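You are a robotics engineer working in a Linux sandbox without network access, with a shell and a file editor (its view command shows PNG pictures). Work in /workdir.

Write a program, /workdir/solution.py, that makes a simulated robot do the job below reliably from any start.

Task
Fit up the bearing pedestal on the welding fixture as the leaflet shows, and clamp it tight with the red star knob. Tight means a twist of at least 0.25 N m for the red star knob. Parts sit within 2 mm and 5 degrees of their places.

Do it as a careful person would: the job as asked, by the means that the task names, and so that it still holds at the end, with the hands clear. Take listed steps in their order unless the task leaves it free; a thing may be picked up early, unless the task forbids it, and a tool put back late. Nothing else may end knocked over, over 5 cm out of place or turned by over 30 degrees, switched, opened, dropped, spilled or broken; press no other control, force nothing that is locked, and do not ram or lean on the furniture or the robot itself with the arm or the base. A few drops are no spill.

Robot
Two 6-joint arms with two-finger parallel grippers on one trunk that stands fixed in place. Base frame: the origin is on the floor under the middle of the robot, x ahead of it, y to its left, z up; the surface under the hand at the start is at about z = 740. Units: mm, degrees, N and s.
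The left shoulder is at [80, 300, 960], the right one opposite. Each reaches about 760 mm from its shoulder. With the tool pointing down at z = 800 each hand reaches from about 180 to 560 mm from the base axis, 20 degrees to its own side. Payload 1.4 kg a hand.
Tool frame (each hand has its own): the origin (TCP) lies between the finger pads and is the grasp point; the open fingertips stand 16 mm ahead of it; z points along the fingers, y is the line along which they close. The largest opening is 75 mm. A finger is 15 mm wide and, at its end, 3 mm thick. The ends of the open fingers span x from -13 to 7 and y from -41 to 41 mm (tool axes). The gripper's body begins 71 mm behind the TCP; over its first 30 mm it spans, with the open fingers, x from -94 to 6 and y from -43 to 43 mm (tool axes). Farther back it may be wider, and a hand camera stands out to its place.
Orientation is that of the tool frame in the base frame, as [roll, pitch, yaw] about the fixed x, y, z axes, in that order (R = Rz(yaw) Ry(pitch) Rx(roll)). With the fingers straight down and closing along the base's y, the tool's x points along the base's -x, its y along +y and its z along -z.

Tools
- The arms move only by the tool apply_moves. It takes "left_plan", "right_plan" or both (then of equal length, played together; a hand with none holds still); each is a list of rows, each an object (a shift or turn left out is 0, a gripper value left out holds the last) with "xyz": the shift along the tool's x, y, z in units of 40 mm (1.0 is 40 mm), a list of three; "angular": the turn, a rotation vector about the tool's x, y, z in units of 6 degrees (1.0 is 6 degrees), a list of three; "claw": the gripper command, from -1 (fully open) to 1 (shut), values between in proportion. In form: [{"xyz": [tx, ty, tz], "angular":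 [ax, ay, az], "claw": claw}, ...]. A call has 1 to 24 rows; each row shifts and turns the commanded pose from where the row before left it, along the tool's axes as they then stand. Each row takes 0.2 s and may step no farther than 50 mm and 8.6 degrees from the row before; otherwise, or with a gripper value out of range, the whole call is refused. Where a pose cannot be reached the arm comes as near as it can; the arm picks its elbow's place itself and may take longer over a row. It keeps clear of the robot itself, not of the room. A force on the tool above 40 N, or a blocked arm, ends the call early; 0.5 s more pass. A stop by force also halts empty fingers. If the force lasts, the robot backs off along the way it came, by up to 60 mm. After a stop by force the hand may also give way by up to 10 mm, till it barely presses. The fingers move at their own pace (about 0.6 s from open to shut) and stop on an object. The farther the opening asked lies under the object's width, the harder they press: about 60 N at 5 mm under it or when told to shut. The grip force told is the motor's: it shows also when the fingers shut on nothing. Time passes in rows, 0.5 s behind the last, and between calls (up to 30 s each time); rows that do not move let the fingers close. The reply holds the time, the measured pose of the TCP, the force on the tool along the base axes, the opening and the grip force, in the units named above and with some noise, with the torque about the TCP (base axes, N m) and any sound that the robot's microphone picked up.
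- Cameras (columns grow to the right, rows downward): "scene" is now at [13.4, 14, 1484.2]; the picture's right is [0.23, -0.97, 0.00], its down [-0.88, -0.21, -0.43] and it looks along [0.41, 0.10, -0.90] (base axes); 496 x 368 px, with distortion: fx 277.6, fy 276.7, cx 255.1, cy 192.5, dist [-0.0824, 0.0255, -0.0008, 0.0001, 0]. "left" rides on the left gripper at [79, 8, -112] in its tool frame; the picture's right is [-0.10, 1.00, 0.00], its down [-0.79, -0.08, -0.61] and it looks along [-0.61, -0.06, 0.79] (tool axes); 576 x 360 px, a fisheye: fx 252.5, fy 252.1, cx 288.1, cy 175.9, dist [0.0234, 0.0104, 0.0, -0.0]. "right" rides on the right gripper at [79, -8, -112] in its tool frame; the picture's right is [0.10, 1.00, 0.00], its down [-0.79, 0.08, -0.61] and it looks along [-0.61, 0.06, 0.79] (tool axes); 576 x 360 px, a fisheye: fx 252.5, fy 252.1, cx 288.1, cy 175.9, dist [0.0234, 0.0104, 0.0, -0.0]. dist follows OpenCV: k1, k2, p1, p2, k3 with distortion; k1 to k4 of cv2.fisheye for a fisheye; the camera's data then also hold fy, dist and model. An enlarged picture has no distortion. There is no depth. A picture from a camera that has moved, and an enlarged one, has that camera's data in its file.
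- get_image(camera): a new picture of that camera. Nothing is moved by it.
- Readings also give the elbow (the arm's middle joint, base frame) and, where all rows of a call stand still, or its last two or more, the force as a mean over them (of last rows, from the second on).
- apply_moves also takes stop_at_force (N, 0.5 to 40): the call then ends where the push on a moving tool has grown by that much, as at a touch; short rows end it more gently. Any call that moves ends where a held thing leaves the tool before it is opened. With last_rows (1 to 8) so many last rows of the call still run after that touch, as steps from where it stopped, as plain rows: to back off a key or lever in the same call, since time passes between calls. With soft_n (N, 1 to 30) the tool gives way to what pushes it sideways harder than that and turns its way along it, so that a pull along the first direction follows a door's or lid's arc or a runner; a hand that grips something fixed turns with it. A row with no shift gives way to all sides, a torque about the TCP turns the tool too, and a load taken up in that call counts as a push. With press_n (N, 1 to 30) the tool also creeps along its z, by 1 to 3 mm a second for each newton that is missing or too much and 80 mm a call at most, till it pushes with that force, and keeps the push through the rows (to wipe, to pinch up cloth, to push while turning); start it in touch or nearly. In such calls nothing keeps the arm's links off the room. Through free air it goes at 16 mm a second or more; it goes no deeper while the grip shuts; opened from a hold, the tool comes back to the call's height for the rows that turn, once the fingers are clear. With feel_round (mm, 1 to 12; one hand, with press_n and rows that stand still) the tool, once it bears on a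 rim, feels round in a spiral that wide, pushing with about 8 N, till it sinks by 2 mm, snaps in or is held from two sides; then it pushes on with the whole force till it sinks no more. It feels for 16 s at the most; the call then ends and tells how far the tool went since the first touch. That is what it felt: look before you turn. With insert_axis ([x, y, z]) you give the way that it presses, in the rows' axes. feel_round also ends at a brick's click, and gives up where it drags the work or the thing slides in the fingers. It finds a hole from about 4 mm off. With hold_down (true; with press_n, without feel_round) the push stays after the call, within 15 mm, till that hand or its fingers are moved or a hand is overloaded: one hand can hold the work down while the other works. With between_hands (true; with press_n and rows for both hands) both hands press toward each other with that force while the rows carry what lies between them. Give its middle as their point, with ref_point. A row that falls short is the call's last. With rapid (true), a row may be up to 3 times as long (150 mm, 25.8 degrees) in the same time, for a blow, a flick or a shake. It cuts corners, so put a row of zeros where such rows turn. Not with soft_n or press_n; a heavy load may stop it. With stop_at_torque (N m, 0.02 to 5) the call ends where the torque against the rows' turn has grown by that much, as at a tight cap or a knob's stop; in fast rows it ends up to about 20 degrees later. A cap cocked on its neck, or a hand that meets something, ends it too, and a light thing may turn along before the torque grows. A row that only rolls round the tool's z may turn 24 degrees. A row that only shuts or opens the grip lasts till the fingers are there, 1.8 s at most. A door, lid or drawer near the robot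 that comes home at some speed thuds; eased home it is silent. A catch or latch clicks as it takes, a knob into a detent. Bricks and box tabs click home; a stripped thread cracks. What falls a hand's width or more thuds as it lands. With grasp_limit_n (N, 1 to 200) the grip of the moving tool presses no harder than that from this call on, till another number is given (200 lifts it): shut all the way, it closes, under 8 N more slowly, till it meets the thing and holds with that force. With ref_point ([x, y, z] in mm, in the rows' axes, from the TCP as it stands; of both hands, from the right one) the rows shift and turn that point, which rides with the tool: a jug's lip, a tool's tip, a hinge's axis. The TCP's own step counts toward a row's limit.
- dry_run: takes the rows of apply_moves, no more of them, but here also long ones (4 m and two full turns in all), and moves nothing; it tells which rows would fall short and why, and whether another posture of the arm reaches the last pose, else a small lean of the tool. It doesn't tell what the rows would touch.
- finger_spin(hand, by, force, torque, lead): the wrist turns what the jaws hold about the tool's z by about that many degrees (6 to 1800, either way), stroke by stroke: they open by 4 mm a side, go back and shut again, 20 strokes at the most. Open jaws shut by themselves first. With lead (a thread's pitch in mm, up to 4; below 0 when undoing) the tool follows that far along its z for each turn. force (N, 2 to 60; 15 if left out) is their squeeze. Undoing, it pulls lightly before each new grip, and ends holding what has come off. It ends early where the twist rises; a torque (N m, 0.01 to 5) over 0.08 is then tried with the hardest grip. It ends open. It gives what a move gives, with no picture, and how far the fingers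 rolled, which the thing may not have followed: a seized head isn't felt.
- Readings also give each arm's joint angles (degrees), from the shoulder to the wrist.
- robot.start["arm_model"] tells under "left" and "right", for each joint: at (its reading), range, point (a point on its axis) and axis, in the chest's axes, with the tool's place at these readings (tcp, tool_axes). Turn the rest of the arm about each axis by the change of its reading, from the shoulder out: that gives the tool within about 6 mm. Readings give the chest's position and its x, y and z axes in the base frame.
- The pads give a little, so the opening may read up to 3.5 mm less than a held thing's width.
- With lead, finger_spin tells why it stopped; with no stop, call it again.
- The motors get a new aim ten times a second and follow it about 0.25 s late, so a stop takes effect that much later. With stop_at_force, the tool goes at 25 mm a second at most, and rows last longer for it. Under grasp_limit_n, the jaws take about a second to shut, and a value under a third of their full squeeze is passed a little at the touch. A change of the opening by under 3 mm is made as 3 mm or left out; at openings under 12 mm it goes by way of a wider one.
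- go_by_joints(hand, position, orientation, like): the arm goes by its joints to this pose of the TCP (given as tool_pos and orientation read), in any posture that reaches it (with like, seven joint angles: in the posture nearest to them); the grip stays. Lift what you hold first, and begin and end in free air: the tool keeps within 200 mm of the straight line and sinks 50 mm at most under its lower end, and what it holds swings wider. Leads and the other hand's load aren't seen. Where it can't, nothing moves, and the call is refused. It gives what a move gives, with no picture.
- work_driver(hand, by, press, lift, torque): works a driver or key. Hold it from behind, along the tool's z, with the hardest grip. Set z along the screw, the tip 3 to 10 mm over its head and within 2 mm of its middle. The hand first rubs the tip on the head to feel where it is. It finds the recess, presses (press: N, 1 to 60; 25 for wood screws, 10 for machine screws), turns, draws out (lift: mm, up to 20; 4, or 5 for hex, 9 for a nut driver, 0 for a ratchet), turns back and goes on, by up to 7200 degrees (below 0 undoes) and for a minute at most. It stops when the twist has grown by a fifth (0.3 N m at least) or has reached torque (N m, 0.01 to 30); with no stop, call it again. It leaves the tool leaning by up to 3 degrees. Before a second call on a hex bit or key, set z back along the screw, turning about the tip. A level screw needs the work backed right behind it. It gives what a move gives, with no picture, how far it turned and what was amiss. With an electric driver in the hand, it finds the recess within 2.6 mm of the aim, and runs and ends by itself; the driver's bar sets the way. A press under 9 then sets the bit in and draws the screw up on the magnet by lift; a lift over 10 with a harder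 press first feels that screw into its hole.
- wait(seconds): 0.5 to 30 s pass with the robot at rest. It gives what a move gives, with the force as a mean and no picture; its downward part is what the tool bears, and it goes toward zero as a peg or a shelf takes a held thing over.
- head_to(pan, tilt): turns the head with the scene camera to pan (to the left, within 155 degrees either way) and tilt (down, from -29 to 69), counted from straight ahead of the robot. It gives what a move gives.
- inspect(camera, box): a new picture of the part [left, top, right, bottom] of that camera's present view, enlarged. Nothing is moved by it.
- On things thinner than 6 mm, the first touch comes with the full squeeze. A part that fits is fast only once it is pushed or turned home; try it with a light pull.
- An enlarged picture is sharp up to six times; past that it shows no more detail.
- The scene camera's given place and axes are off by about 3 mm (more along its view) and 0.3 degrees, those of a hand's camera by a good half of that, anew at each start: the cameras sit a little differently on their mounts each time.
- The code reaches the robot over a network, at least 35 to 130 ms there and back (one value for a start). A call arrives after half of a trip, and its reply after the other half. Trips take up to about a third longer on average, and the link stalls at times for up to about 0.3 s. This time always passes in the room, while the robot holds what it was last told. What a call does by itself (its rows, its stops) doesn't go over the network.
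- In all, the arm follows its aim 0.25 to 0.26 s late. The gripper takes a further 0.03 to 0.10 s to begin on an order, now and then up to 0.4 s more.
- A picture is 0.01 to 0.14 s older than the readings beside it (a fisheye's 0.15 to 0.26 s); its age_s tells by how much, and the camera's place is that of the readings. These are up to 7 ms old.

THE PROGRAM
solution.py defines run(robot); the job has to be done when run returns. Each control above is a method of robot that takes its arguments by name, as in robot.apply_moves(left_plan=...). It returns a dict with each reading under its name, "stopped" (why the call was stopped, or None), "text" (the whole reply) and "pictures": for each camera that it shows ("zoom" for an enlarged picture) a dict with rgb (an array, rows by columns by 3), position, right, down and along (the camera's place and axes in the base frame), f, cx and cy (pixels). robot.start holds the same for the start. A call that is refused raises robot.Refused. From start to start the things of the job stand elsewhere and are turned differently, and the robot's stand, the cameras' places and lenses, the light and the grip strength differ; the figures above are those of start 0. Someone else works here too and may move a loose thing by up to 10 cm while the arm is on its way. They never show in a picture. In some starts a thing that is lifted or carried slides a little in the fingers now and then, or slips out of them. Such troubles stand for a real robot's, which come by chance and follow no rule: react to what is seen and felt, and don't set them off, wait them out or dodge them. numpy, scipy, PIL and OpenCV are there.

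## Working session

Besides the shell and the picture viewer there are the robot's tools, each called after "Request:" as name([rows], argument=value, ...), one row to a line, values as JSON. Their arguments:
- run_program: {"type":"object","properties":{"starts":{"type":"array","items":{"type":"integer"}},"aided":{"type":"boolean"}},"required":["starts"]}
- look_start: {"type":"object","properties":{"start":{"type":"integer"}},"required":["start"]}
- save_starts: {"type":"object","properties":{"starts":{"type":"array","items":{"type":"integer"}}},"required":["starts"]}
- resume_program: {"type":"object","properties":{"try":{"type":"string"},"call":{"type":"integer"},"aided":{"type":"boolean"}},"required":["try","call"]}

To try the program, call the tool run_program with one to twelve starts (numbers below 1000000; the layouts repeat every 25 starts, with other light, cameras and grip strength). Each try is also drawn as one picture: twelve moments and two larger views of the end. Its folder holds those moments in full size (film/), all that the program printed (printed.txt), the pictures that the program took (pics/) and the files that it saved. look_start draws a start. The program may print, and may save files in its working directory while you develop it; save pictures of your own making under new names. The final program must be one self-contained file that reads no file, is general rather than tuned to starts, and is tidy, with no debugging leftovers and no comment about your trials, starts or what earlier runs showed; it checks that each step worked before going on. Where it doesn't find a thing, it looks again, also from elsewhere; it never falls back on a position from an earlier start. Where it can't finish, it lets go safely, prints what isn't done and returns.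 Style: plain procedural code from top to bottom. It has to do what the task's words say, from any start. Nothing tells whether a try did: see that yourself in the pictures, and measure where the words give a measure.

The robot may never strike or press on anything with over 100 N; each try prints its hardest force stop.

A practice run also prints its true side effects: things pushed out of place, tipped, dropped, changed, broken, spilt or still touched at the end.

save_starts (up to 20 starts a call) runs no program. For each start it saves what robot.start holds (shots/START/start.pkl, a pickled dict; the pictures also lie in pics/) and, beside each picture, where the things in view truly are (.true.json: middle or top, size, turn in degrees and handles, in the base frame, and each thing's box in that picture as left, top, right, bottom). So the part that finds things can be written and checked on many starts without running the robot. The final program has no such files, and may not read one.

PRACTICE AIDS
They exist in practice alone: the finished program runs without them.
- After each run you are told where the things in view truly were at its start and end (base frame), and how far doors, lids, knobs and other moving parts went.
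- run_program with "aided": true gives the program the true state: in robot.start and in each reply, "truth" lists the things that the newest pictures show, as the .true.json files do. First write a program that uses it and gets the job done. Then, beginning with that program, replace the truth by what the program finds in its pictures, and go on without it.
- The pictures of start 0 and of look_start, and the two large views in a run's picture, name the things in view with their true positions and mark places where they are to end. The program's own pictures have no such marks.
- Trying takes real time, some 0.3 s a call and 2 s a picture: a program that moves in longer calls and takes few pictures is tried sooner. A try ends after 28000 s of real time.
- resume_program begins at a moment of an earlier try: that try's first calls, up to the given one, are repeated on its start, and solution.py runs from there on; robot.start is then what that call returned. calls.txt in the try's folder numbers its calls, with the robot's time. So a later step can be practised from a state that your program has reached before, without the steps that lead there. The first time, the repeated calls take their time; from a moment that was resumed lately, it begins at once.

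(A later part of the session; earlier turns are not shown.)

```bash
cd /workdir && sed -n 1120,1660p solution.py
```

```text
    if len(part_poses) > 1 and len(part_poses) * len(options) > 60000:
        return np.vstack([access(hand, half, options, rise, maps, tip) for half in np.array_split(part_poses, 2)])
    held = np.reshape([g["tool"] for g in options], (-1, 4, 4))
    slant, upward = (part_poses[:, 2, :3] @ held[:, :3, k].T for k in (1, 2))
    i, j = np.nonzero((np.abs(slant) < 0.41) & (upward < -0.45))
    tools = part_poses[i] @ held[j]
    upright, leaning = (joints_to_reach(hand, tipped(hand, raised(tools, rise), a))[1] for a in (0.0, tip))
    room = np.minimum(joints_to_reach(hand, tools)[1], np.maximum(upright, np.minimum(leaning, 2.1)))
    cost = np.where(room > 2, 12 / (np.abs(room) + 2) + np.clip(2 - upright, 0, 30) / 10 + 20 * slant[i, j] ** 2, np.inf)
    for T in balked:
        cost += np.maximum(5 - norm(tools[:, :3] - T[:3], axis=1) @ (4, 4, 4, 0.03), 0)
    openings = np.array([g["opening"] for g in options])[j]
    for opening, (heights, girth, fine) in itertools.product(set(openings), zip(maps, (1.0, 1.1), (np.inf, 1.5))):
        k = np.isfinite(cost) & (openings == opening)
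        cost[k] += np.where(headroom(heights, tools[k], hand_points(opening) * np.float32([girth, 1, 1])) > 0.4, 0, fine)
    costs = np.full(slant.shape, np.inf)
    costs[i, j] = cost
    return costs


def seat_access(hand, name, options, maps):
    """The poses that a part may have in its seat, and the cost of each grip there."""
    seats = where["fixture"] @ SEATS[name] @ (ALL_ROUND if name == "knob" else alike(name))
    cost = access(hand, seats, options, RIMS[name][0] + 10, maps, 8.0 if name in ("foot plate", "top plate") else 1.5)
    if name == "knob":
        cost = np.max([np.roll(cost, k, 0) for k in range(7)], 0)
    return seats, cost + 4.0 * (np.arange(len(options)) >= len(GRIPS[name]))


def best_transfer(name, options, maps, stop=None):
    """The cheapest way for one hand to take a part to its seat, or to a stop on the way, without letting go."""
    best = dict(cost=np.inf)
    turns = alike(name)
    for hand in SIDE:
        take = access(hand, where[name] @ turns, options, LIFT, maps)
        if stop is None:
            targets, put = seat_access(hand, name, options, maps)
        else:
            targets, put = stop, access(hand, stop, options, LIFT, maps)
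        total = take.min(0) + put.min(0) + [g["cost"] for g in options]
        k = total.argmin()
        if total[k] < best["cost"]:
            turned = turns[take[:, k].argmin()]
            best = dict(options[k], cost=total[k], hand=hand, tool=turned @ options[k]["tool"],
                        target=targets[put[:, k].argmin()] @ inv(turned), direct=stop is None)
    return best


def home_of(name):
    """A plate's own place in its holder, in a list that is empty for other parts."""
    return [where[holder] @ HOMES[holder][name] for holder in HOMES if name in HOMES[holder] and holder in where]


def bare_spots(name, heights):
    """Places on the table, well spread, where there is most room for a part."""
    radius = size_of(MODEL[name]) * 0.6
    room = cv2.distanceTransform((heights <= TABLE).astype(np.uint8), cv2.DIST_L2, 5)
    spots = carry(where["fixture"], [(x, y, 0) for x in range(-420, 421, 10) for y in np.arange(radius - 270, 150 - radius, 10)])
    spots = spots[(height_at(room, spots) > radius + 10) & (spots[:, 0] > 250) & (spots[:, 0] < 580)]
    chosen = []
    for spot in spots[np.argsort(np.abs(spots[:, 1]) / 20 - height_at(room, spots)), :2]:
        if len(chosen) < 14 and all(norm(spot - other) > 70 for other in chosen):
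            chosen.append(spot)
    return chosen


def stands_of(name):
    """The attitudes in which a part may be set down."""
    return [FLAT] if name in HOMES["rest"] else [FLAT, ROLLED]


def stops_for(name, attitudes, heights):
    """The places where a part can be set down on its way: for each the poses that look alike, and a fee."""
    stops, spots = [(home @ alike(name), 2.0) for home in home_of(name)], bare_spots(name, heights)
    for attitude in attitudes[name in HOMES["rack"]:]:
        level = abs(attitude[2, 2]) > 0.999
        lying = centred(MODEL[name], attitude) @ alike(name)
        lying = lying[np.abs(lying[:, 2, 0]) < 0.01] if PERIOD[name] != 60 or level else lying[::3]
        stops += [(flat_pose(*spot, TABLE, yaw) @ lying, 2.0 if level else 4.0)
                  for spot in spots for yaw in range(0, max(PERIOD[name], 1) if level else 360, 20)]
    return stops


def grips_as_it_lies(name, maps):
    """The best grips that a hand can get on a part where it lies: square ones if there are enough, else skewed ones too."""
    found = []
    for slips in ([(shift, 0, 0, 0) for shift in (0, -3.5, 3.5)],
                  itertools.product([0], (0, -7, 7), (-2, 2), (-3.5, 3.5))):
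        options = loose_grips(name, where[name], list(slips))
        cost = np.min([access(hand, where[name] @ alike(name), options, LIFT, maps) for hand in SIDE], (0, 1))
        found += from_above(name, where[name], list(itertools.compress(options, np.isfinite(cost))))
        if len(found) > 10:
            break
    return found


def plan_transfer(name):
    """How to take a part to its seat, or else to the first of some stops where it gets turned or changes hands."""
    maps = clearance_maps(name)
    best = best_transfer(name, GRIPS[name], maps)
    if best["cost"] < 9:
        return best
    attitudes = stands_of(name) if lean_of(where[name]) > 10 else [FLAT]
    options = GRIPS[name] + grips_as_it_lies(name, maps) + [g for T in attitudes for g in from_above(name, T, loose_grips(name, T))]
    stops, fees = zip(*stops_for(name, attitudes, maps[0]))
    firsts, base = np.cumsum([0, *map(len, stops)])[:-1], np.array([g["cost"] for g in options])
    here = np.array([access(hand, where[name] @ alike(name), options, LIFT, maps).min(0) for hand in SIDE])
    there = np.array([np.minimum.reduceat(access(hand, np.vstack(stops), options, LIFT, maps), firsts) for hand in SIDE])
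    onward = np.array([seat_access(hand, name, options, maps)[1].min(0) for hand in SIDE])
    for _ in range(4):
        to_go = fees + (there + (base + onward)[:, None]).min((0, 2))
        onward = np.minimum(onward, (there + to_go[:, None]).min(1))
    total = to_go + (there + (base + here)[:, None]).min((0, 2))
    best = best_transfer(name, options, maps)
    return best_transfer(name, options, maps, stops[total.argmin()]) if total.min() < best["cost"] else best


def resting_place(hand):
    """Where a hand can set down what it holds, if need be from a finger's length above the table."""
    name = arms[hand]["holds"]
    maps = clearance_maps(name)
    stops = stops_for(name, ATTITUDES[name], maps[0])
    poses, fees = np.vstack([stop for stop, _ in stops]), np.concatenate([[fee] * len(stop) for stop, fee in stops])
    grip = dict(arms[hand]["grip"], tool=inv(where[name]))
    cost = fees + np.minimum(*(access(hand, raised(poses, h), [grip], 20, maps)[:, 0] + h for h in (1, 15)))
    if not np.isfinite(cost.min()):
        raise Setback(f"there is no place to set the {name} down")
    return poses[cost.argmin()]


# ---------------------------------------------------------------- moving and looking

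STILL = [{}, {}]
JOINT_STEPS = np.array([6, 4, 4, 6, 7, 8])
# Ways in which a part may have moved unseen: anyhow, and over the edge of its tabs.
UNSETTLED = spread_of(2.0, 3.0)
LEANING = spread_of(0.1, (6, 0.1, 0.1), pose((0, 0, 5.5)))


def aim_of(hand):
    """The joint readings that the arm would show if nothing held it back."""
    return arms[hand]["joints"] if arms[hand]["aim"] is None else arms[hand]["aim"]


def steer(robot, hand, way, touching=False, **options):
    """Takes the arm's aim through these joint readings and lets it come to rest. Tells why it stopped early."""
    tools = [tool_at(hand, q) for q in [aim_of(hand), *way]]
    steps = [step_between(A, B) for A, B in zip(tools, tools[1:])]
    rows = [{"xyz": (s[:3] / 40).tolist(), "angular": (s[3:] / 6).tolist()} for s in steps]
    for k in range(0, len(rows), 22):
        last = k + 22 >= len(rows)
        try:
            reply = robot.apply_moves(**{hand + "_plan": rows[k:k + 22] + STILL * last}, **options)
        except robot.Refused as refusal:
            raise Setback(f"a move of the {hand} arm was refused") from refusal
        take_in(reply, None if reply["stopped"] else {hand: way[k:k + 22]})
        if reply["stopped"]:
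            break
    if any(word in (reply["stopped"] or "") for word in ("force", "blocked")):
        balked.append(true_tool(hand))
    arms[hand].update(aim=way[-1] if touching and not reply["stopped"] else None, parked=False)
    return reply["stopped"]


def leaned(hand, T, point=np.eye(4)):
    """A pose for a frame that rides with the tool, tipped outward as far as the arm needs to reach it."""
    tries = tipped(hand, T, np.arange(30.0))
    room = joints_to_reach(hand, tries @ inv(point))[1]
    return tries[np.argmax(np.minimum(room, 2.0) - 0.01 * np.arange(30))]


def line_between(A, B, pace):
    """Poses along a straight line from A to B, so many millimetres apart."""
    d = gap(A, B)
    n = int(max(norm(d[:3]) / pace, norm(d[3:]) / 5)) + 1
    return [shifted(A, d * k / n) for k in range(1, n + 1)]


def line_to(hand, goals, pace):
    """Joint readings that take the arm's aim straight to each goal in turn."""
    corners = [true_tool(hand, aim_of(hand)), *goals]
    poses = [leaned(hand, T) for A, B in zip(corners, corners[1:]) for T in line_between(A, B, pace)]
    return list(joints_to_reach(hand, np.array(poses))[0])


def eased(hand, way, pace=30.0):
    """The way on from the arm's aim, cut into rows that start and end gently."""
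    way = np.array([aim_of(hand), *way])
    tools = [tool_at(hand, q) for q in way]
    steps = np.array([gap(A, B) for A, B in zip(tools, tools[1:])])
    effort = np.max([norm(steps[:, :3], axis=1) / pace, norm(steps[:, 3:], axis=1) / 6.5,
                     (np.abs(np.diff(way, axis=0)) / JOINT_STEPS).max(1)], axis=0)
    done, marks = np.r_[0, np.cumsum(effort + 1e-6)], [0.0]
    while marks[-1] < done[-1]:
        marks.append(marks[-1] + min(1, 0.5 + 0.4 * marks[-1], 0.25 + 0.25 * (done[-1] - marks[-1])))
    return list(np.column_stack([np.interp(marks[1:], done, column) for column in way.T]))


def glide(robot, hand, goal, pace=10.0, touching=False):
    if steer(robot, hand, eased(hand, line_to(hand, [goal], 5), pace), touching):
        raise Setback(f"the {hand} hand met something")


def set_opening(robot, hand, opening, **options):
    take_in(robot.apply_moves(**{hand + "_plan": [{"claw": float(1 - opening / 37.5)}] + STILL}, **options))


def travel(robot, hand, goal, opening=None):
    """Goes straight up, across at a height that clears everything, and straight down to the goal."""
    arm, start = arms[hand], true_tool(hand)
    if opening is None and norm(gap(start, goal)[[0, 1, 3, 4, 5]]) < 12:
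        return glide(robot, hand, goal)
    heights = np.maximum(widened(height_map(), 14), TABLE + (50 if len(where) == len(THINGS) else 80))
    points = hand_points(round(max(arm["opening"], opening or 0)))
    if arm["holds"]:
        e = np.vstack([solid["edges"] for solid in placed(MODEL[arm["holds"]], where[arm["holds"]])])
        points = np.vstack([points, e[:, :3], (e[:, :3] + e[:, 3:6]) / 2])
    crossings = []
    for level in np.arange(min(start[2, 3], goal[2, 3]), 1060, 12):
        up, over = (raised(T, max(level - T[2, 3], 0)) for T in (start, goal))
        ends = [joints_to_reach(hand, leaned(hand, T))[0].clip(JOINT_LOW + 2, JOINT_HIGH - 2) for T in (up, over)]
        way = np.linspace(*ends, int(np.abs(ends[1] - ends[0]).max() / 2) + 2)
        crossings.append((headroom(heights, np.array([true_tool(hand, q) for q in way]), points).min(), up, way))
        if crossings[-1][0] > 18:
            break
    _, up, way = max(crossings, key=lambda crossing: crossing[0])
    if up[2, 3] > start[2, 3] + 3:
        glide(robot, hand, up, 20)
    if opening is not None:
        set_opening(robot, hand, opening)
    if steer(robot, hand, eased(hand, way)):
        raise Setback(f"the {hand} arm was stopped on its way")
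    if norm(gap(true_tool(hand), goal)[:3]) > 6:
        glide(robot, hand, goal, 14)


def park(robot, hand):
    if not arms[hand]["parked"]:
        travel(robot, hand, tool_pose((90, 640 * SIDE[hand], 1000), 85 * SIDE[hand], 10))
        arms[hand]["parked"] = True


def close_up(robot, camera, lens, eye, points):
    """An enlarged picture of these points."""
    uv = project(lens, carry(inv(eye), points))
    size = np.array(lens["rgb"].shape[1::-1]) - 1.0
    middle, half = (uv.min(0) + uv.max(0)) / 2, np.maximum(np.ptp(uv, axis=0) / 2, 45)
    middle = middle.clip(45, size - 45)
    box = np.r_[np.maximum(middle - half, 0), np.minimum(middle + half, size)]
    return robot.inspect(camera=camera, box=box.round().tolist())["pictures"]["zoom"]


def faces(hand, name):
    """Whether a thing is near, and well within the view of that hand's camera."""
    P = carry(inv(true_camera(hand)), place_of(name)[:3, 3])
    return norm(P) < 450 and P[2] > 0.5 * norm(P) and abs(P[1]) < 0.7 * norm(P)


def look(robot, hand, upsets=None, focus=None, least=0.5):
    """Takes pictures with a hand's camera and fits the large things in view, then those named in upsets.

    Each name comes with the way in which the thing may have moved. Tells for each whether it is there."""
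    arm = arms[hand]
    for _ in range(2):
        pics = [robot.get_image(camera=hand)["pictures"][hand]]
        found = [observe(hand, name, pics) for name in ("fixture", "rack") if name in where and faces(hand, name)]
        if any(found) or False not in found:
            break
        take_in(robot.wait(seconds=0.5))
    if not upsets:
        return {}
    if focus is None:
        focus = np.vstack([outline_of(name, place_of(name), 10) for name in upsets])
    pics.insert(0, close_up(robot, hand, arm["lens"], true_camera(hand), focus))
    if arm["holds"] in upsets:
        name = arm["holds"]
        doubt[SLOT[name], SLOT[name]] += roundly(name, spread_of(0.2, (0.3, 0.7, 0.3), inv(where[name])))
    return {name: observe(hand, name, pics, upset, least) for name, upset in upsets.items()}


def level_axes(name, T):
    """The frame, within a thing in the pose T, that lies at its middle and is level."""
    return pose(middle_of(name, FLAT), T[:3, :3].T)


def shoved(name):
    """How a thing may have moved along what it lies on."""
    return spread_of((3, 3, 0.1), (0.1, 0.1, 3), level_axes(name, where[name]))


def sliding(name):
    """How a held part may have moved: slid down, and swung about the line between the fingers."""
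    return spread_of((0.7, 0.7, 4), 1.0, level_axes(name, place_of(name))) + spread_of(1.0, (1, 5, 1), inv(where[name]))


def viewpoints(hands, points, solids):
    """Hands and tool poses from which a camera shows most of these points: the best from each of several sides."""
    spot, heights, views = points.mean(0), widened(height_map(), 15), {}
    for hand, swing, tilt, distance in itertools.product(hands, (0, -60, 60), (0, -20, 20), (110, 150, 200, 260)):
        heading = np.degrees(np.arctan2(spot[1] - 300 * SIDE[hand], spot[0] - 60))
        ahead = pose((0, 0, distance))
        T = leaned(hand, tool_pose(spot, heading + swing, tilt), ahead) @ inv(ahead)
        if joints_to_reach(hand, T)[1] > 1 and headroom(heights, T[None], hand_points(75))[0] > 25:
            eye = T @ arms[hand]["mount"]
            steep = -unit(spot - eye[:3, 3])[2]
            merit = 1 - hidden(solids + STAND, eye[:3, 3], points).mean() - distance / 500 - 2 * abs(steep - 0.93)
            views[hand, swing] = max(views.get((hand, swing), (-np.inf,)), (merit, hand, T), key=lambda view: view[0])
    return [view[1:] for view in sorted(views.values(), key=lambda view: -view[0])]


def take_view(robot, hand, T):
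    park(robot, OTHER[hand])
    travel(robot, hand, T, 75)


def make_out(robot, hand, name, upset):
    """Looks at a thing that is not held, if need be from another side. Forgets it if it is not there."""
    if look(robot, hand, {name: upset}, least=0.56)[name]:
        return
    for _, T in viewpoints([hand], carry(where[name], edge_points(MODEL[name], 10)), solids_except(name))[:2]:
        travel(robot, hand, T)
        if look(robot, hand, {name: upset}, least=0.56)[name]:
            return
    forget(name)
    raise Setback(f"the {name} is not where it was")


def calibrate(robot, hand):
    """Finds the camera's mount from the fingers, and the arm's errors from views of the fixture."""
    arm = arms[hand]
    set_opening(robot, hand, 60)
    shoulder = np.array([60, 300 * SIDE[hand], 950])
    toward = (where["fixture"][:3, 3] - shoulder) * (1, 1, 0)
    heading = np.degrees(np.arctan2(toward[1], toward[0]))
    for k, (back, swing, tilt) in enumerate(((170, 0, 15), (110, -40, 30), (110, 40, 0))):
        spot = shoulder + unit(toward) * min(norm(toward) - back, 420 + 2 * tilt)
        travel(robot, hand, tool_pose(spot, heading + swing, tilt))
        if k == 0:
            tips = carry(true_tool(hand), [(0, -50, 25), (0, 50, 25), (0, -50, -25), (0, 50, -25)])
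            pic = close_up(robot, hand, arm["lens"], true_camera(hand), tips)
            seen_as, _, share = locate([pic], fingers(arm["opening"])[:5] + fingers(arm["opening"])[6:11], inv(arm["mount"]),
                                       spread_of(2.2, 0.12, arm["mount"]), placed(CARRIAGE, inv(arm["mount"])))
            if share > 0.4:
                arm["mount"] = inv(seen_as)
        look(robot, hand)


# ---------------------------------------------------------------- looking for things

# The part of the table that is searched: ahead of the robot at first, and then as counted from the fixture.
AHEAD, AROUND = np.array([(250, 750), (-500, 500)]), np.array([(-280, 185), (-560, 600)])

searches = collections.Counter()


def survey(robot, pan=0):
    """A sharp picture of the whole work area from the head, and the camera's pose."""
    for hand in SIDE:
        park(robot, hand)
    take_in(robot.head_to(pan=pan, tilt=58))
    lens = robot.get_image(camera="scene")["pictures"]["scene"]
    eye = camera_pose(lens)
    tiles = [close_up(robot, "scene", lens, eye, [(x + a, y + b, TABLE) for a in (-155, 155) for b in (-225, 225)])
             for x in (330, 590) for y in (360, -50, -460)]
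    return stitched(tiles), eye


def find_in_survey(name, model, attitudes, pic, eye, heights):
    screens = placed(solids_except() + fittings() + STAND, inv(eye))
    area = AROUND + where["fixture"][:2, 3:] if "fixture" in where else AHEAD
    pic["free"] = uncovered(pic, screens)
    return find(pic, eye, model, COLOUR[name], PERIOD[name], attitudes, area, heights, screens)


def note_leaflets(pic, eye):
    """Notes how the leaflet behind the fixture stands. The other one belongs to the welding gun's place."""
    behind = where["fixture"] @ pose((-20, 170, -FIXTURE_HEIGHT))
    T = eye @ locate([pic], LEAFLET, inv(eye) @ behind, spread_of((55, 30, 0.5), (2, 0.1, 7)))[0]
    leaflets[:] = flat_pose(*T[:2, 3], TABLE, yaw_of(T)), where["fixture"] @ pose((-607, 186, -FIXTURE_HEIGHT))


def note(name, pic, eye):
    """Looks for a thing that stands on the table and notes where it is, with the plates that wait in it."""
    waiting = HOMES.get(name, {})
    model = MODEL[name] + [solid for part, home in waiting.items() for solid in placed(MODEL[part], home)]
    fits = find_in_survey(name, model, [FLAT], pic, eye, relief([]))
    if fits and fits[0][0] > 0.7:
        T = fits[0][1]
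        if name == "fixture":
            believe(name, flat_pose(*T[:2, 3], TABLE + FIXTURE_HEIGHT, yaw_of(T) % 180 - 180), np.zeros((6, 6)))
            note_leaflets(pic, eye)
        else:
            believe(name, flat_pose(*T[:2, 3], TABLE, yaw_of(T)), spread_of((3, 3, 0.4), (0.1, 0.1, 1.5)))
        for part, home in waiting.items():
            believe(part, where[name] @ home, spread_of((3, 3, 0.4), (2.5 if name == "rack" else 0.1, 0.1, 1.5)))


def find_everything(robot):
    """Finds the things from the head, which turns a little to look again for any of the large ones."""
    for pan in (0, -12, 12):
        pic, eye = survey(robot, pan)
        for name in ("fixture", "rack", "rest", "pin holder", "tip holder", "tray", "knob", "pad", "first pin", "second pin", "boss"):
            if name not in where:
                note(name, pic, eye)
        if all(name in where for name in ("fixture", "rack", "rest")):
            break
    if "fixture" not in where:
        raise Impasse("the fixture is nowhere to be seen")


def ground():
    """What a fallen part may have come to rest on."""
    return cv2.erode(relief(solids_except()), np.ones((3, 3)))


def mark_known(pic, hand, screens):
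    """Marks where a hand camera's picture shows that hand, the leaflets, or the edges of things whose places are known."""
    arm, eye = arms[hand], true_camera(hand)
    strips = [solid for T in leaflets for solid in placed(LEAFLET_STRIPS, inv(eye) @ T)]
    free = uncovered(pic, strips + placed(fingers(arm["opening"]) + CARRIAGE, inv(arm["mount"])))
    for name in where:
        seen_as = inv(eye) @ where[name]
        points = carry(seen_as, visible_edges(pic, MODEL[name], seen_as, screens, 1.5)[0])
        u, v = np.round(project(pic, points)).astype(int).T
        free[v, u] = 0
    pic["free"] = cv2.erode(free, cv2.getStructuringElement(cv2.MORPH_ELLIPSE, (2 * round(1 + pic["f"] / 300) + 1,) * 2))
    return pic


def weigh(name, pics, eye, screens, guess, spread):
    """Fits a part from a guess. Gives the evidence for the fit, the share of its edges found, and its pose."""
    seen_as, _, share = locate(pics, MODEL[name], inv(eye) @ guess, spread, screens)
    normal = across(pics[0], seen_as, *telling_edges(pics[0], MODEL[name], seen_as, screens))[1]
    extent = 5 * len(normal) * variety(normal) * norm(seen_as[:3, 3]) / pics[0]["f"] / size_of(MODEL[name])
    if outline_of(name, eye @ seen_as)[:, 2].min() < TABLE - 6:
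        share = 0.0
    return extent * (share - 0.4), share, eye @ seen_as


def roughly(name, T):
    """A guess at a part's pose, with the spread of one that was fitted in another picture."""
    return T, spread_of((1.5, 1.5, 2), 4, level_axes(name, T))


def weigh_closely(robot, hand, name, guesses, pic, screens):
    """Weighs each guess, a pose with its spread, in a close-up of it and its neighbours."""
    eye, fits = true_camera(hand), []
    while guesses:
        first = middle_of(name, guesses[0][0])
        near = [norm((middle_of(name, T) - first)[:2]) < size_of(MODEL[name]) / 2 for T, _ in guesses]
        group, guesses = list(itertools.compress(guesses, near)), list(itertools.compress(guesses, np.logical_not(near)))
        zoom = close_up(robot, hand, pic, eye, np.vstack([outline_of(name, T, 8) for T, _ in group]))
        pics = [mark_known(zoom, hand, screens), pic]
        fits += [weigh(name, pics, eye, screens, *guess) for guess in group]
    return fits


def usual_places(name, spot):
    """Guesses for a part in its holder or on the way into its seat, near the spot. In a slot it may stand askew or lean."""
    homes, seat = home_of(name), where["fixture"] @ SEATS[name]
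    guesses = [roughly(name, T) for T in homes + [raised(seat, height) for height in (0, *RIMS[name])]]
    if name in HOMES["rack"]:
        askew = spread_of((9, 1, 5), (5, 9, 1), pose((0, 0, 10)))
        guesses += [(T @ pose((x * size_of(MODEL[name]), 0, 4)), askew) for T in (*homes, seat) for x in (0, -0.3, 0.3)]
        guesses += [(T @ pose((0, 2 * way, 13), turn((55 * way, 0, 0))), spread_of((4, 1, 2), (8, 2, 2)))
                    for T in homes for way in (1, -1)]
    return [guess for guess in guesses if norm(guess[0][:2, 3] - spot[:2]) < 120]


def examine(robot, hand, name, spot):
    """Searches a hand camera's view round a spot for a part that may lie anyhow. Gives the likeliest fits."""
    look(robot, hand)
    eye = true_camera(hand)
    screens = screens_for(name, eye)
    pic = mark_known(robot.get_image(camera=hand)["pictures"][hand], hand, screens)
    area = np.clip(spot[:2, None] + (-160, 160), *(AROUND + where["fixture"][:2, 3:]).T[..., None])
    finds = find(pic, eye, MODEL[name], COLOUR[name], PERIOD[name], ATTITUDES[name] + LEANS[name], area, ground(), screens)
    guesses = [roughly(name, T) for merit, T in finds[:10] if merit > 0.45] + usual_places(name, spot)
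    fits = weigh_closely(robot, hand, name, guesses, pic, screens)
    twins = [roughly(name, T @ TWINS[name]) for _, share, T in distinct(fits, 20, 2) if share > 0.5 and name in TWINS]
    fits += weigh_closely(robot, hand, name, twins, pic, screens)
    return distinct([fit for fit in fits if fit[1] > 0.55], 20, 4)


def confirm(robot, name, suspects, eye):
    """Looks at some fits again from another side, and believes the best one that holds there too."""
    points = carry(suspects[0][2], edge_points(MODEL[name], 10))
    way = unit(points.mean(0) - eye[:3, 3])
    views = viewpoints(list(SIDE), points, solids_except())
    views.sort(key=lambda view: unit(points.mean(0) - (view[1] @ arms[view[0]]["mount"])[:3, 3]) @ way > 0.955)
    if not views:
        return False
    hand, T = views[0]
    take_view(robot, hand, T)
    look(robot, hand)
    screens = screens_for(name, true_camera(hand))
    pic = mark_known(robot.get_image(camera=hand)["pictures"][hand], hand, screens)
    fits = []
    for earlier, _, guess in suspects:
        evidence, share, T = weigh_closely(robot, hand, name, [roughly(name, guess)], pic, screens)[0]
        if share > 0.55 and earlier + evidence > 1.0:
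            fits.append((earlier + evidence, T))
    if not fits:
        return False
    T = max(fits, key=lambda fit: fit[0])[1]
    if PERIOD[name] == 0 and lean_of(T) > 8:
        T = T @ flat_pose(0, 0, 0, np.degrees(np.arctan2(-T[2, 0], T[2, 1])))
    believe(name, T, spread_of(1.5, 2.0, level_axes(name, T)))
    look(robot, hand, {name: None})
    return True


def apart(spots):
    """These spots without those that lie close to an earlier one."""
    return [spot for k, spot in enumerate(spots) if all(norm((spot - earlier)[:2]) > 60 for earlier in spots[:k])]


def spots_to_search(robot, name):
    """Where to look for a part, and from how many sides: where it was lost, where the head sees its like, all over."""
    lost = apart(lost_at[name][::-1])
    yield from ((spot, 2) for spot in lost[:2])
    pic, eye = survey(robot)
    finds = find_in_survey(name, MODEL[name], ATTITUDES[name], pic, eye, ground())
    yield from ((spot, 2) for spot in apart([middle_of(name, T) for merit, T in finds[:8] if merit > 0.5]))
    origins = lost or [where["fixture"][:3, 3]]
    yield from ((spot, 5) for spot in origins)
    grid = carry(where["fixture"], [(x, y, 0) for x in range(-480, 481, 160) for y in (-200, -40, 120)])
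    yield from ((spot, 1) for spot in sorted(grid, key=lambda spot: norm(spot - origins[-1])))


def seek(robot, name):
    """Looks for a part with the hands' cameras till it shows in the same place from two sides."""
    searches[name] += 1
    for spot, sides in spots_to_search(robot, name):
        ring = np.vstack([circle(radius, *spot[:2], 12) for radius in (20, 60)])
        views = collections.deque(viewpoints(list(SIDE), np.column_stack([ring, height_at(ground(), ring) + 8]), solids_except()))
        views.rotate(1 - searches[name])
        for hand, T in list(views)[:sides]:
            take_view(robot, hand, T)
            suspects, eye = examine(robot, hand, name, spot), true_camera(hand)
            if suspects and confirm(robot, name, suspects, eye):
```

```bash
cd /workdir && sed -n 1660,2142p solution.py
```

```text
            if suspects and confirm(robot, name, suspects, eye):
                return
    raise Impasse(f"the {name} is nowhere to be seen")


# ---------------------------------------------------------------- handling the parts

# How far the arm gives, unseen by its readings, for each newton that presses on the tool.
GIVE = 0.12
# The opening under which the fingers hold nothing.
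EMPTY = 2.0
# How far the aim may run ahead of the tool, which keeps the forces light.
LEAD = np.array([7, 7, 7, 3, 3, 3])


def height_over(T, target):
    return T[2, 3] - target[2, 3]


def lead_of(hand, point):
    return gap(true_tool(hand) @ point, true_tool(hand, aim_of(hand)) @ point).clip(-LEAD, LEAD)


def line_up(robot, hand, point, goal, tolerance):
    """Brings a frame that rides with the tool to its goal, going by the readings."""
    goal = leaned(hand, goal, point)
    for _ in range(4):
        miss = gap(true_tool(hand) @ point, goal)
        if norm(miss[:2]) < tolerance and abs(miss[2]) < 1.5 and norm(miss[3:]) < 1.2:
            break
        glide(robot, hand, shifted(goal, lead_of(hand, point)) @ inv(point), 6, touching=True)


def aside(target, misses):
    """The place to aim at after so many attempts: on a spiral round the target, and allowing for how they fell beside it."""
    n = len(misses)
    spiral = 0.4 * np.sqrt(n) * np.array([np.cos(2.4 * n), np.sin(2.4 * n)])
    return pose((*spiral + sum(misses) / (n + 1), 0)) @ target


def work_down(robot, hand, point, target, rim, bottom, attempt=0):
    """Lowers a frame that rides with the tool past a rim to a height over its target. Tells whether it got there.

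    It keeps to its line by the readings and stops at a light push, which may be a little firmer in each attempt."""
    lead, height, idle = lead_of(hand, point), height_over(true_tool(hand) @ point, target), 0
    for _ in range(40):
        level = max(height - (6 if height > rim - 3 or idle else 10), bottom - 0.5 - 2 * idle)
        goal = shifted(leaned(hand, raised(target, level), point), lead) @ inv(point)
        if steer(robot, hand, line_to(hand, [goal], 2.5), touching=True):
            raise Setback(f"the {hand} hand was stopped on its way down")
        now, push = true_tool(hand) @ point, arms[hand]["force"][2]
        before, height = height, height_over(now, target) + GIVE * max(push, 0)
        idle = idle + 1 if height > before - 1.5 else 0
        caught = push > min(5 + attempt, 12) or idle > 2
        miss = gap(now, leaned(hand, raised(target, height_over(now, target)), point))
        if height < bottom + (2.5 if caught or idle else 1.2):
            return True
        if caught:
            break
        lead = (lead + np.r_[0.8 * miss[:2], 0.8 * (level - height), 0.5 * miss[3:]]).clip(-LEAD, LEAD)
    return False


def try_down(robot, hand, point, target, rim, bottom, misses):
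    """Lines up, clear of a rim that is near, and works down. Where it catches, it notes the miss and eases off again."""
    target, height = aside(target, misses), height_over(true_tool(hand) @ point, target)
    level = rim + 4 if rim - 2 < height < rim + 9 else max(height, 3)
    line_up(robot, hand, point, raised(target, level), 0.7 if bottom < rim else 3.0)
    if work_down(robot, hand, point, target, rim, bottom, len(misses)):
        return True
    miss = gap(true_tool(hand) @ point, target)
    misses.append(miss[:2].clip(-2.5, 2.5) * (abs(miss[2] + rim) < 2.5))
    deep = arms[hand]["holds"] and -miss[2] < rim - 6
    glide(robot, hand, raised(true_tool(hand), 1 if deep else 6), 4, touching=True)
    return False


def take_hold(robot, name, plan):
    hand, arm = plan["hand"], arms[plan["hand"]]
    set_opening(robot, hand, 0)
    if not max(plan["width"] - 7, EMPTY) < arm["opening"] < plan["width"] + 3:
        raise Setback(f"the fingers missed the {name}")
    held = inv(true_tool(hand)) @ where[name]
    arm.update(holds=name, grip=plan, closed_to=arm["opening"])
    believe(name, held, spread_of(1.5, (1.5, 3, 1.5), inv(held)))


def slipped(arm):
    """Whether the fingers have lost their part, and have shut on nothing or on something thinner, such as the stud."""
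    return arm["holds"] and arm["opening"] < max(arm["closed_to"] - 8, EMPTY)


def let_go(robot, hand):
    """Eases a firm push, and opens the fingers."""
    arm, name = arms[hand], arms[hand]["holds"]
    if arm["force"][2] > 8:
        eased_off = raised(true_tool(hand, aim_of(hand)), min(arm["force"][2] / 2 - 2.5, 5))
        steer(robot, hand, line_to(hand, [eased_off], 3))
    T, width = place_of(name), arm["opening"]
    set_opening(robot, hand, arm["grip"]["opening"])
    if arm["opening"] < width + 1:
        set_opening(robot, hand, width + 4)
    arm.update(holds=None, aim=None)
    believe(name, T, spread_of(1.0, 1.0))


def check_grip(robot, hand, others=None, focus=None):
    """Looks at how a part lies in the hand, and at other things."""
    name = arms[hand]["holds"]
    found = look(robot, hand, {**(others or {}), name: sliding(name)}, focus)
    if found[name] is False and not look(robot, hand, {name: sliding(name)})[name]:
        raise Setback(f"the {name} does not show in the hand")
    return found


def misfit(name):
    """How far a part is from its seat: sideways, in height, and in degrees."""
    miss = inv(where["fixture"] @ SEATS[name]) @ place_of(name)
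    askew = abs((yaw_of(miss) + 90) % 180 - 90) if PERIOD[name] == 180 else 0.0
    return np.array([norm(miss[:2, 3]), abs(miss[2, 3]), max(lean_of(miss), askew)])


def seated(name):
    """Whether a part is in its place; for the knob, whether it is on the stud."""
    return name in where and (misfit(name) < (4.5, RIMS[name][0] + 2 if name == "knob" else 2.5, 4.5)).all()


def nearly_in(name):
    return (misfit(name) < (12, RIMS[name][0] + 10, 25)).all()


def will_settle(name, attempts):
    """Whether a part that binds is so far in that its own weight may take it home, once the fingers let it go."""
    rims = RIMS[name]
    level = rims[-1] - 6 if attempts < 5 else min(rims[0] - 6, rims[-1] + 5)
    return attempts > 0 and (misfit(name) < (4.5, level, 8)).all()


def reach_for(robot, name, plan):
    """Brings the open fingers round a part, looking at it on the way."""
    hand, grip = plan["hand"], plan["tool"]
    tips = carry(where[name] @ grip, edge_points(fingers(plan["opening"]), 5))[:, 2].min()
    top = outline_of(name, where[name])[:, 2].max() - tips
    park(robot, OTHER[hand])
    travel(robot, hand, raised(where[name] @ grip, max(LIFT, top + 14)), plan["opening"])
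    make_out(robot, hand, name, shoved(name))
    travel(robot, hand, raised(where[name] @ grip, top + 14))
    misses = []
    while len(misses) < 8:
        if look(robot, hand, {name: shoved(name)})[name] is False:
            forget(name)
            raise Setback(f"the {name} has moved")
        if not misses:
            work_down(robot, hand, np.eye(4), where[name] @ grip, top, top + 4)
        if try_down(robot, hand, np.eye(4), where[name] @ grip, top, 0, misses):
            return line_up(robot, hand, np.eye(4), where[name] @ grip, 2.0)
    raise Setback(f"the fingers did not get round the {name}")


def pick(robot, name, plan):
    """Takes a part up. After a failure the part is looked for afresh, and another grip is favoured."""
    hand = plan["hand"]
    try:
        reach_for(robot, name, plan)
        take_hold(robot, name, plan)
    except Setback:
        if name in where:
            balked.append(where[name] @ plan["tool"])
            forget(name)
        raise
    glide(robot, hand, raised(true_tool(hand), 7 if nearly_in(name) else LIFT), 6)
    check_grip(robot, hand)


def seat_of(name, height):
    """A held part's seat, as the parts that take it up at that height really stand."""
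    seat = where["fixture"] @ SEATS[name]
    hosts = [host for host, below in HOSTS.get(name, {}).items() if height <= below]
    seen = [gap(seat, nearest_turn(host, where[host], where["fixture"] @ SEATS[host]) @ inv(SEATS[host]) @ SEATS[name])
            for host in hosts]
    return nearest_turn(name, shifted(seat, np.mean(seen, 0) * (1, 1, 0, 0, 0, 1)) if seen else seat, place_of(name))


def sight(robot, hand, rim):
    """Looks at a held part over a rim on the way to its seat, and tells its pose in that seat."""
    name = arms[hand]["holds"]
    focus = np.vstack([outline_of(name, T, 8) for T in (place_of(name), raised(seat_of(name, rim), rim - 5))])
    hosts = {host: LEANING if host in SIDE_PLATES else None for host in HOSTS.get(name, {})}
    found = check_grip(robot, hand, {"fixture": None, **hosts}, focus)
    for host in hosts if name == "first web" and misfit(name)[1] > RIMS[name][0] else ():
        if found[host] is False:
            forget(host)
        if not seated(host):
            raise Setback(f"the {host} no longer stands right")
    return seat_of(name, rim)


def withdraw(robot, hand):
    """Lets go, rises, and looks at how the part stands."""
    name, grip = arms[hand]["holds"], arms[hand]["grip"]
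    let_go(robot, hand)
    if grip["opening"] < grip["width"] + 4:
        left_at = where[name]
        glide(robot, hand, raised(true_tool(hand), 9), 3)
        look(robot, hand, {name: UNSETTLED})
        if height_over(where[name], left_at) > 2.5:
            take_hold(robot, name, grip)
            raise Setback(f"the {name} clung to the fingers")
    glide(robot, hand, raised(true_tool(hand), LIFT), 5)
    make_out(robot, hand, name, UNSETTLED + LEANING * (name in SIDE_PLATES))


def put_in(robot, name, plan):
    """Lowers a held part into its seat, rim by rim, sighting it anew before each attempt."""
    hand, rims = plan["hand"], RIMS[name]
    if not nearly_in(name):
        travel(robot, hand, raised(plan["target"], rims[0] + 16) @ inv(where[name]))
    misses = [[] for _ in rims]
    for _ in range(24):
        k = sum(rim > misfit(name)[1] + 2 for rim in rims[:-1])
        target = sight(robot, hand, rims[k])
        if seated(name) or will_settle(name, len(misses[-1])):
            return withdraw(robot, hand)
        near = height_over(place_of(name), target) < rims[k] + 9
        bottom = [*np.add(rims, 4.5), 0][k + near]
        if try_down(robot, hand, where[name], target, rims[k], bottom, misses[k]) and near:
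            misses[k].append(np.zeros(2))
    balked.append(target @ inv(where[name]))
    raise Setback(f"the {name} would not go in")


def put_down(robot, hand, target):
    """Sets a held part on the table, on the rest, or into its slot in the rack."""
    name = arms[hand]["holds"]
    slot = 14.0 if name in HOMES["rack"] and lean_of(target) < 10 else 0.0
    travel(robot, hand, raised(target, slot + 25) @ inv(where[name]))
    look(robot, hand, {name: sliding(name)})
    if slot == 0:
        work_down(robot, hand, where[name], target, 0, -4)
        return withdraw(robot, hand)
    work_down(robot, hand, where[name], target, slot, slot + 5)
    misses = []
    while len(misses) < 10:
        look(robot, hand, {name: sliding(name)})
        if try_down(robot, hand, where[name], nearest_turn(name, home_of(name)[0], target), slot, 0, misses):
            return withdraw(robot, hand)
    balked.append(target @ inv(where[name]))
    raise Setback(f"the {name} would not go into the rack")


# ---------------------------------------------------------------- the knob

# The twist to tighten to, in N m as read: the task's 0.25 with room for the friction in the readings.
TWIST = 0.7


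def turn_knob(robot, hand, angle, pace, sink=0.0, **options):
    """Turns the held knob clockwise about the stud."""
    axis, start = where["fixture"], true_tool(hand, aim_of(hand))
    n = int(np.ceil(angle / pace))
    poses = [raised(axis @ flat_pose(0, 0, 0, -angle * k / n) @ inv(axis) @ start, -sink * k / n) for k in range(1, n + 1)]
    return steer(robot, hand, list(joints_to_reach(hand, np.array(poses))[0]), touching=True, **options)


def knob_height(hand):
    return height_over(place_of("knob"), where["fixture"] @ SEATS["knob"]) + GIVE * arms[hand]["force"][2]


def holds_fast(robot, hand):
    """Tries the knob with a light pull."""
    low = knob_height(hand)
    for _ in range(8):
        steer(robot, hand, line_to(hand, [raised(true_tool(hand, aim_of(hand)), 3)], 3), touching=True)
        if knob_height(hand) > low + 5:
            return False
        if arms[hand]["force"][2] < -10:
            break
    return True


def start_knob(robot, plan):
    """Sets the knob on the stud and turns it till the thread has taken."""
    hand, rim = plan["hand"], RIMS["knob"][0]
    for _ in range(5):
        travel(robot, hand, raised(plan["target"], rim + 16) @ inv(where["knob"]))
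        target = sight(robot, hand, rim)
        work_down(robot, hand, where["knob"], target, rim, rim + 4.5)
        target = sight(robot, hand, rim)
        line_up(robot, hand, where["knob"], raised(target, rim + 4), 0.7)
        work_down(robot, hand, where["knob"], target, rim, rim - 6)
        turn_knob(robot, hand, 60, 4, 1.0)
        if holds_fast(robot, hand):
            return
    raise Setback("the knob's thread would not take")


def plan_stroke(hands):
    """The grip on the knob from which one of these hands can turn it farthest and best, and how far that is."""
    options, maps = [g for g in GRIPS["knob"] if g["opening"] > 60], clearance_maps("knob")
    cost = np.array([access(hand, where["knob"] @ ALL_ROUND, options, 0, maps) for hand in hands])
    worst = np.maximum.accumulate([np.roll(cost, k, 1)[:, ::6] for k in range(13)])
    merit = np.minimum(np.arange(13), np.arange(13) / 2 + 3)[:, None, None, None] - worst - [g["cost"] for g in options]
    merit[0] = -np.inf
    if not np.isfinite(merit.max()):
        raise Setback("the knob cannot be turned")
    steps, h, start, k = np.unravel_index(merit.argmax(), merit.shape)
    return dict(options[k], hand=hands[h], tool=ALL_ROUND[6 * start] @ options[k]["tool"], angle=10.0 * steps)


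def tighten(robot, hand):
    """Turns on in small steps. Tells whether the knob holds against a firm twist and lags behind the aim."""
    firm = 0
    for _ in range(12):
        turn_knob(robot, hand, 3, 1)
        lag = gap(true_tool(hand, aim_of(hand)), true_tool(hand))[5]
        firm = firm + 1 if arms[hand]["torque"][2] > TWIST and lag > 2.5 else 0
        if firm == 2:
            return True
    return False


def screw_down(robot):
    """Turns the knob, stroke by stroke, till it is tight."""
    plan = plan_stroke(list(SIDE))
    hand = plan["hand"]
    park(robot, OTHER[hand])
    travel(robot, hand, raised(where["knob"] @ plan["tool"], 30), plan["opening"])
    make_out(robot, hand, "knob", UNSETTLED)
    travel(robot, hand, raised(where["knob"] @ plan["tool"], 20))
    line_up(robot, hand, np.eye(4), raised(where["knob"] @ plan["tool"], 20), 3.0)
    for stroke in range(60):
        if stroke % 2 == 0 and not look(robot, hand, {"fixture": None, "knob": spread_of((0.1, 0.1, 1), (0.1, 0.1, 8))})["knob"]:
            raise Setback("the knob does not show on the stud")
        glide(robot, hand, where["knob"] @ plan["tool"])
        line_up(robot, hand, np.eye(4), where["knob"] @ plan["tool"], 1.5)
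        height, before = where["knob"][2, 3], yaw_of(where["knob"])
        take_hold(robot, "knob", plan)
        stopped = turn_knob(robot, hand, plan["angle"], 5, plan["angle"] / 240, stop_at_torque=0.35)
        if stopped and tighten(robot, hand):
            withdraw(robot, hand)
            if misfit("knob")[1] > 3:
                raise Setback("the knob binds before it bears on the pad")
            return
        let_go(robot, hand)
        yaw = yaw_of(where["knob"])
        T = flat_pose(*where["fixture"][:2, 3], height - (before - yaw) % 360 / 240, yaw)
        believe("knob", T, spread_of((0.3, 0.3, 0.5), (0.3, 0.3, 2)))
        plan = plan_stroke([hand])
    raise Setback("the knob would not come tight")


# ---------------------------------------------------------------- the job

STEPS = [*SEATS, "tightening"]
fitted = []


def share_out_pins():
    """Gives each pin the hole that it is easier to take it to."""
    pins, costs = ("first pin", "second pin"), []
    for _ in range(2):
        costs.append(sum(min(best_transfer(pin, GRIPS[pin], clearance_maps(pin))["cost"], 50) for pin in pins))
        if len(costs) == 1 or costs[0] < costs[1]:
            where[pins[0]], where[pins[1]] = where[pins[1]], where[pins[0]]


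def fit(robot, name):
    """Takes a part to its place, or a step nearer to it. Tells whether it is in its place."""
    if name == "tightening":
        screw_down(robot)
        return True
    for missing in [part for part in SEATS if part not in where]:
        seek(robot, missing)
    if seated(name):
        return True
    plan = plan_transfer(name)
    if not np.isfinite(plan["cost"]):
        forget(name)
        raise Setback(f"the {name} cannot be reached")
    lay_tipped = lean_of(where[name]) > 45
    pick(robot, name, plan)
    if not plan["direct"]:
        put_down(robot, plan["hand"], plan["target"])
        if lay_tipped and name in TWINS and lean_of(where[name]) < 10:
            # Which end is up shows better now than where it fell.
            forget(name)
            seek(robot, name)
    elif name == "knob":
        start_knob(robot, plan)
        withdraw(robot, plan["hand"])
    else:
        put_in(robot, name, plan)
    return seated(name)


def note_slips(robot):
    """Forgets a part that has left the fingers, and grows less sure of what it may have fallen on."""
    take_in(robot.wait(seconds=2))
    for hand in [hand for hand in SIDE if slipped(arms[hand])]:
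        name = arms[hand]["holds"]
        print(f"The {name} has slipped out of the fingers.")
        forget(name)
        set_opening(robot, hand, arms[hand]["opening"] + 4)
        for other in where:
            if other not in ("fixture", *fitted) and norm(where[other][:2, 3] - lost_at[name][-1][:2]) < 160:
                doubt[SLOT[other], SLOT[other]] += roundly(other, shoved(other))


def abandon(robot, hand):
    """Lowers what a hand holds onto whatever is under it, and lets go."""
    name = arms[hand]["holds"]
    with contextlib.suppress(Setback):
        work_down(robot, hand, np.eye(4), raised(true_tool(hand), -300), 0, 0)
    let_go(robot, hand)
    forget(name)


def free_hands(robot):
    """After a setback: sets down what is still held, and lifts the hands clear."""
    for attempt in range(5):
        try:
            note_slips(robot)
            for hand, arm in arms.items():
                if arm["holds"] and attempt > 1:
                    abandon(robot, hand)
                if seated(arm["holds"]):
                    withdraw(robot, hand)
                elif arm["holds"]:
                    put_down(robot, hand, resting_place(hand))
                elif not arm["parked"]:
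                    set_opening(robot, hand, min(arm["opening"] + 4, 75))
                    glide(robot, hand, raised(true_tool(hand), LIFT), 6)
            return
        except Setback as setback:
            print(f"Trying again: {setback}.")
    raise Impasse("the hands cannot be freed")


def assemble(robot):
    rounds = dict.fromkeys(STEPS, 0)
    while True:
        unsteady = ["knob"] if "first web" in fitted else SIDE_PLATES
        fitted[:] = [name for name in fitted if name not in unsteady or seated(name)]
        name = next((name for name in STEPS if name not in fitted), None)
        if name is None:
            return
        rounds[name] += 1
        if rounds[name] > 12:
            raise Impasse(f"nothing has worked for the {name}")
        try:
            if fit(robot, name):
                fitted.append(name)
        except Setback as setback:
            print(f"Trying again: {setback}.")
            free_hands(robot)


def stand_down(robot):
    """Lets go of what is still held, and takes both hands out of the way."""
    for hand, arm in arms.items():
        try:
            if arm["holds"]:
                abandon(robot, hand)
            park(robot, hand)
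        except Setback as setback:
            print(f"Left standing: {setback}.")


def run(robot):
    begin_tracking(robot.start)
    try:
        find_everything(robot)
        for hand in SIDE:
            calibrate(robot, hand)
            park(robot, hand)
        if "first pin" in where and "second pin" in where:
            share_out_pins()
        assemble(robot)
    except (Setback, Impasse, robot.Refused) as trouble:
        print(f"Giving up: {trouble}.")
    stand_down(robot)
    left = [name for name in STEPS if name not in fitted]
    print(f"Not done: {', '.join(left)}." if left else "The pedestal is fitted up and clamped.")
```

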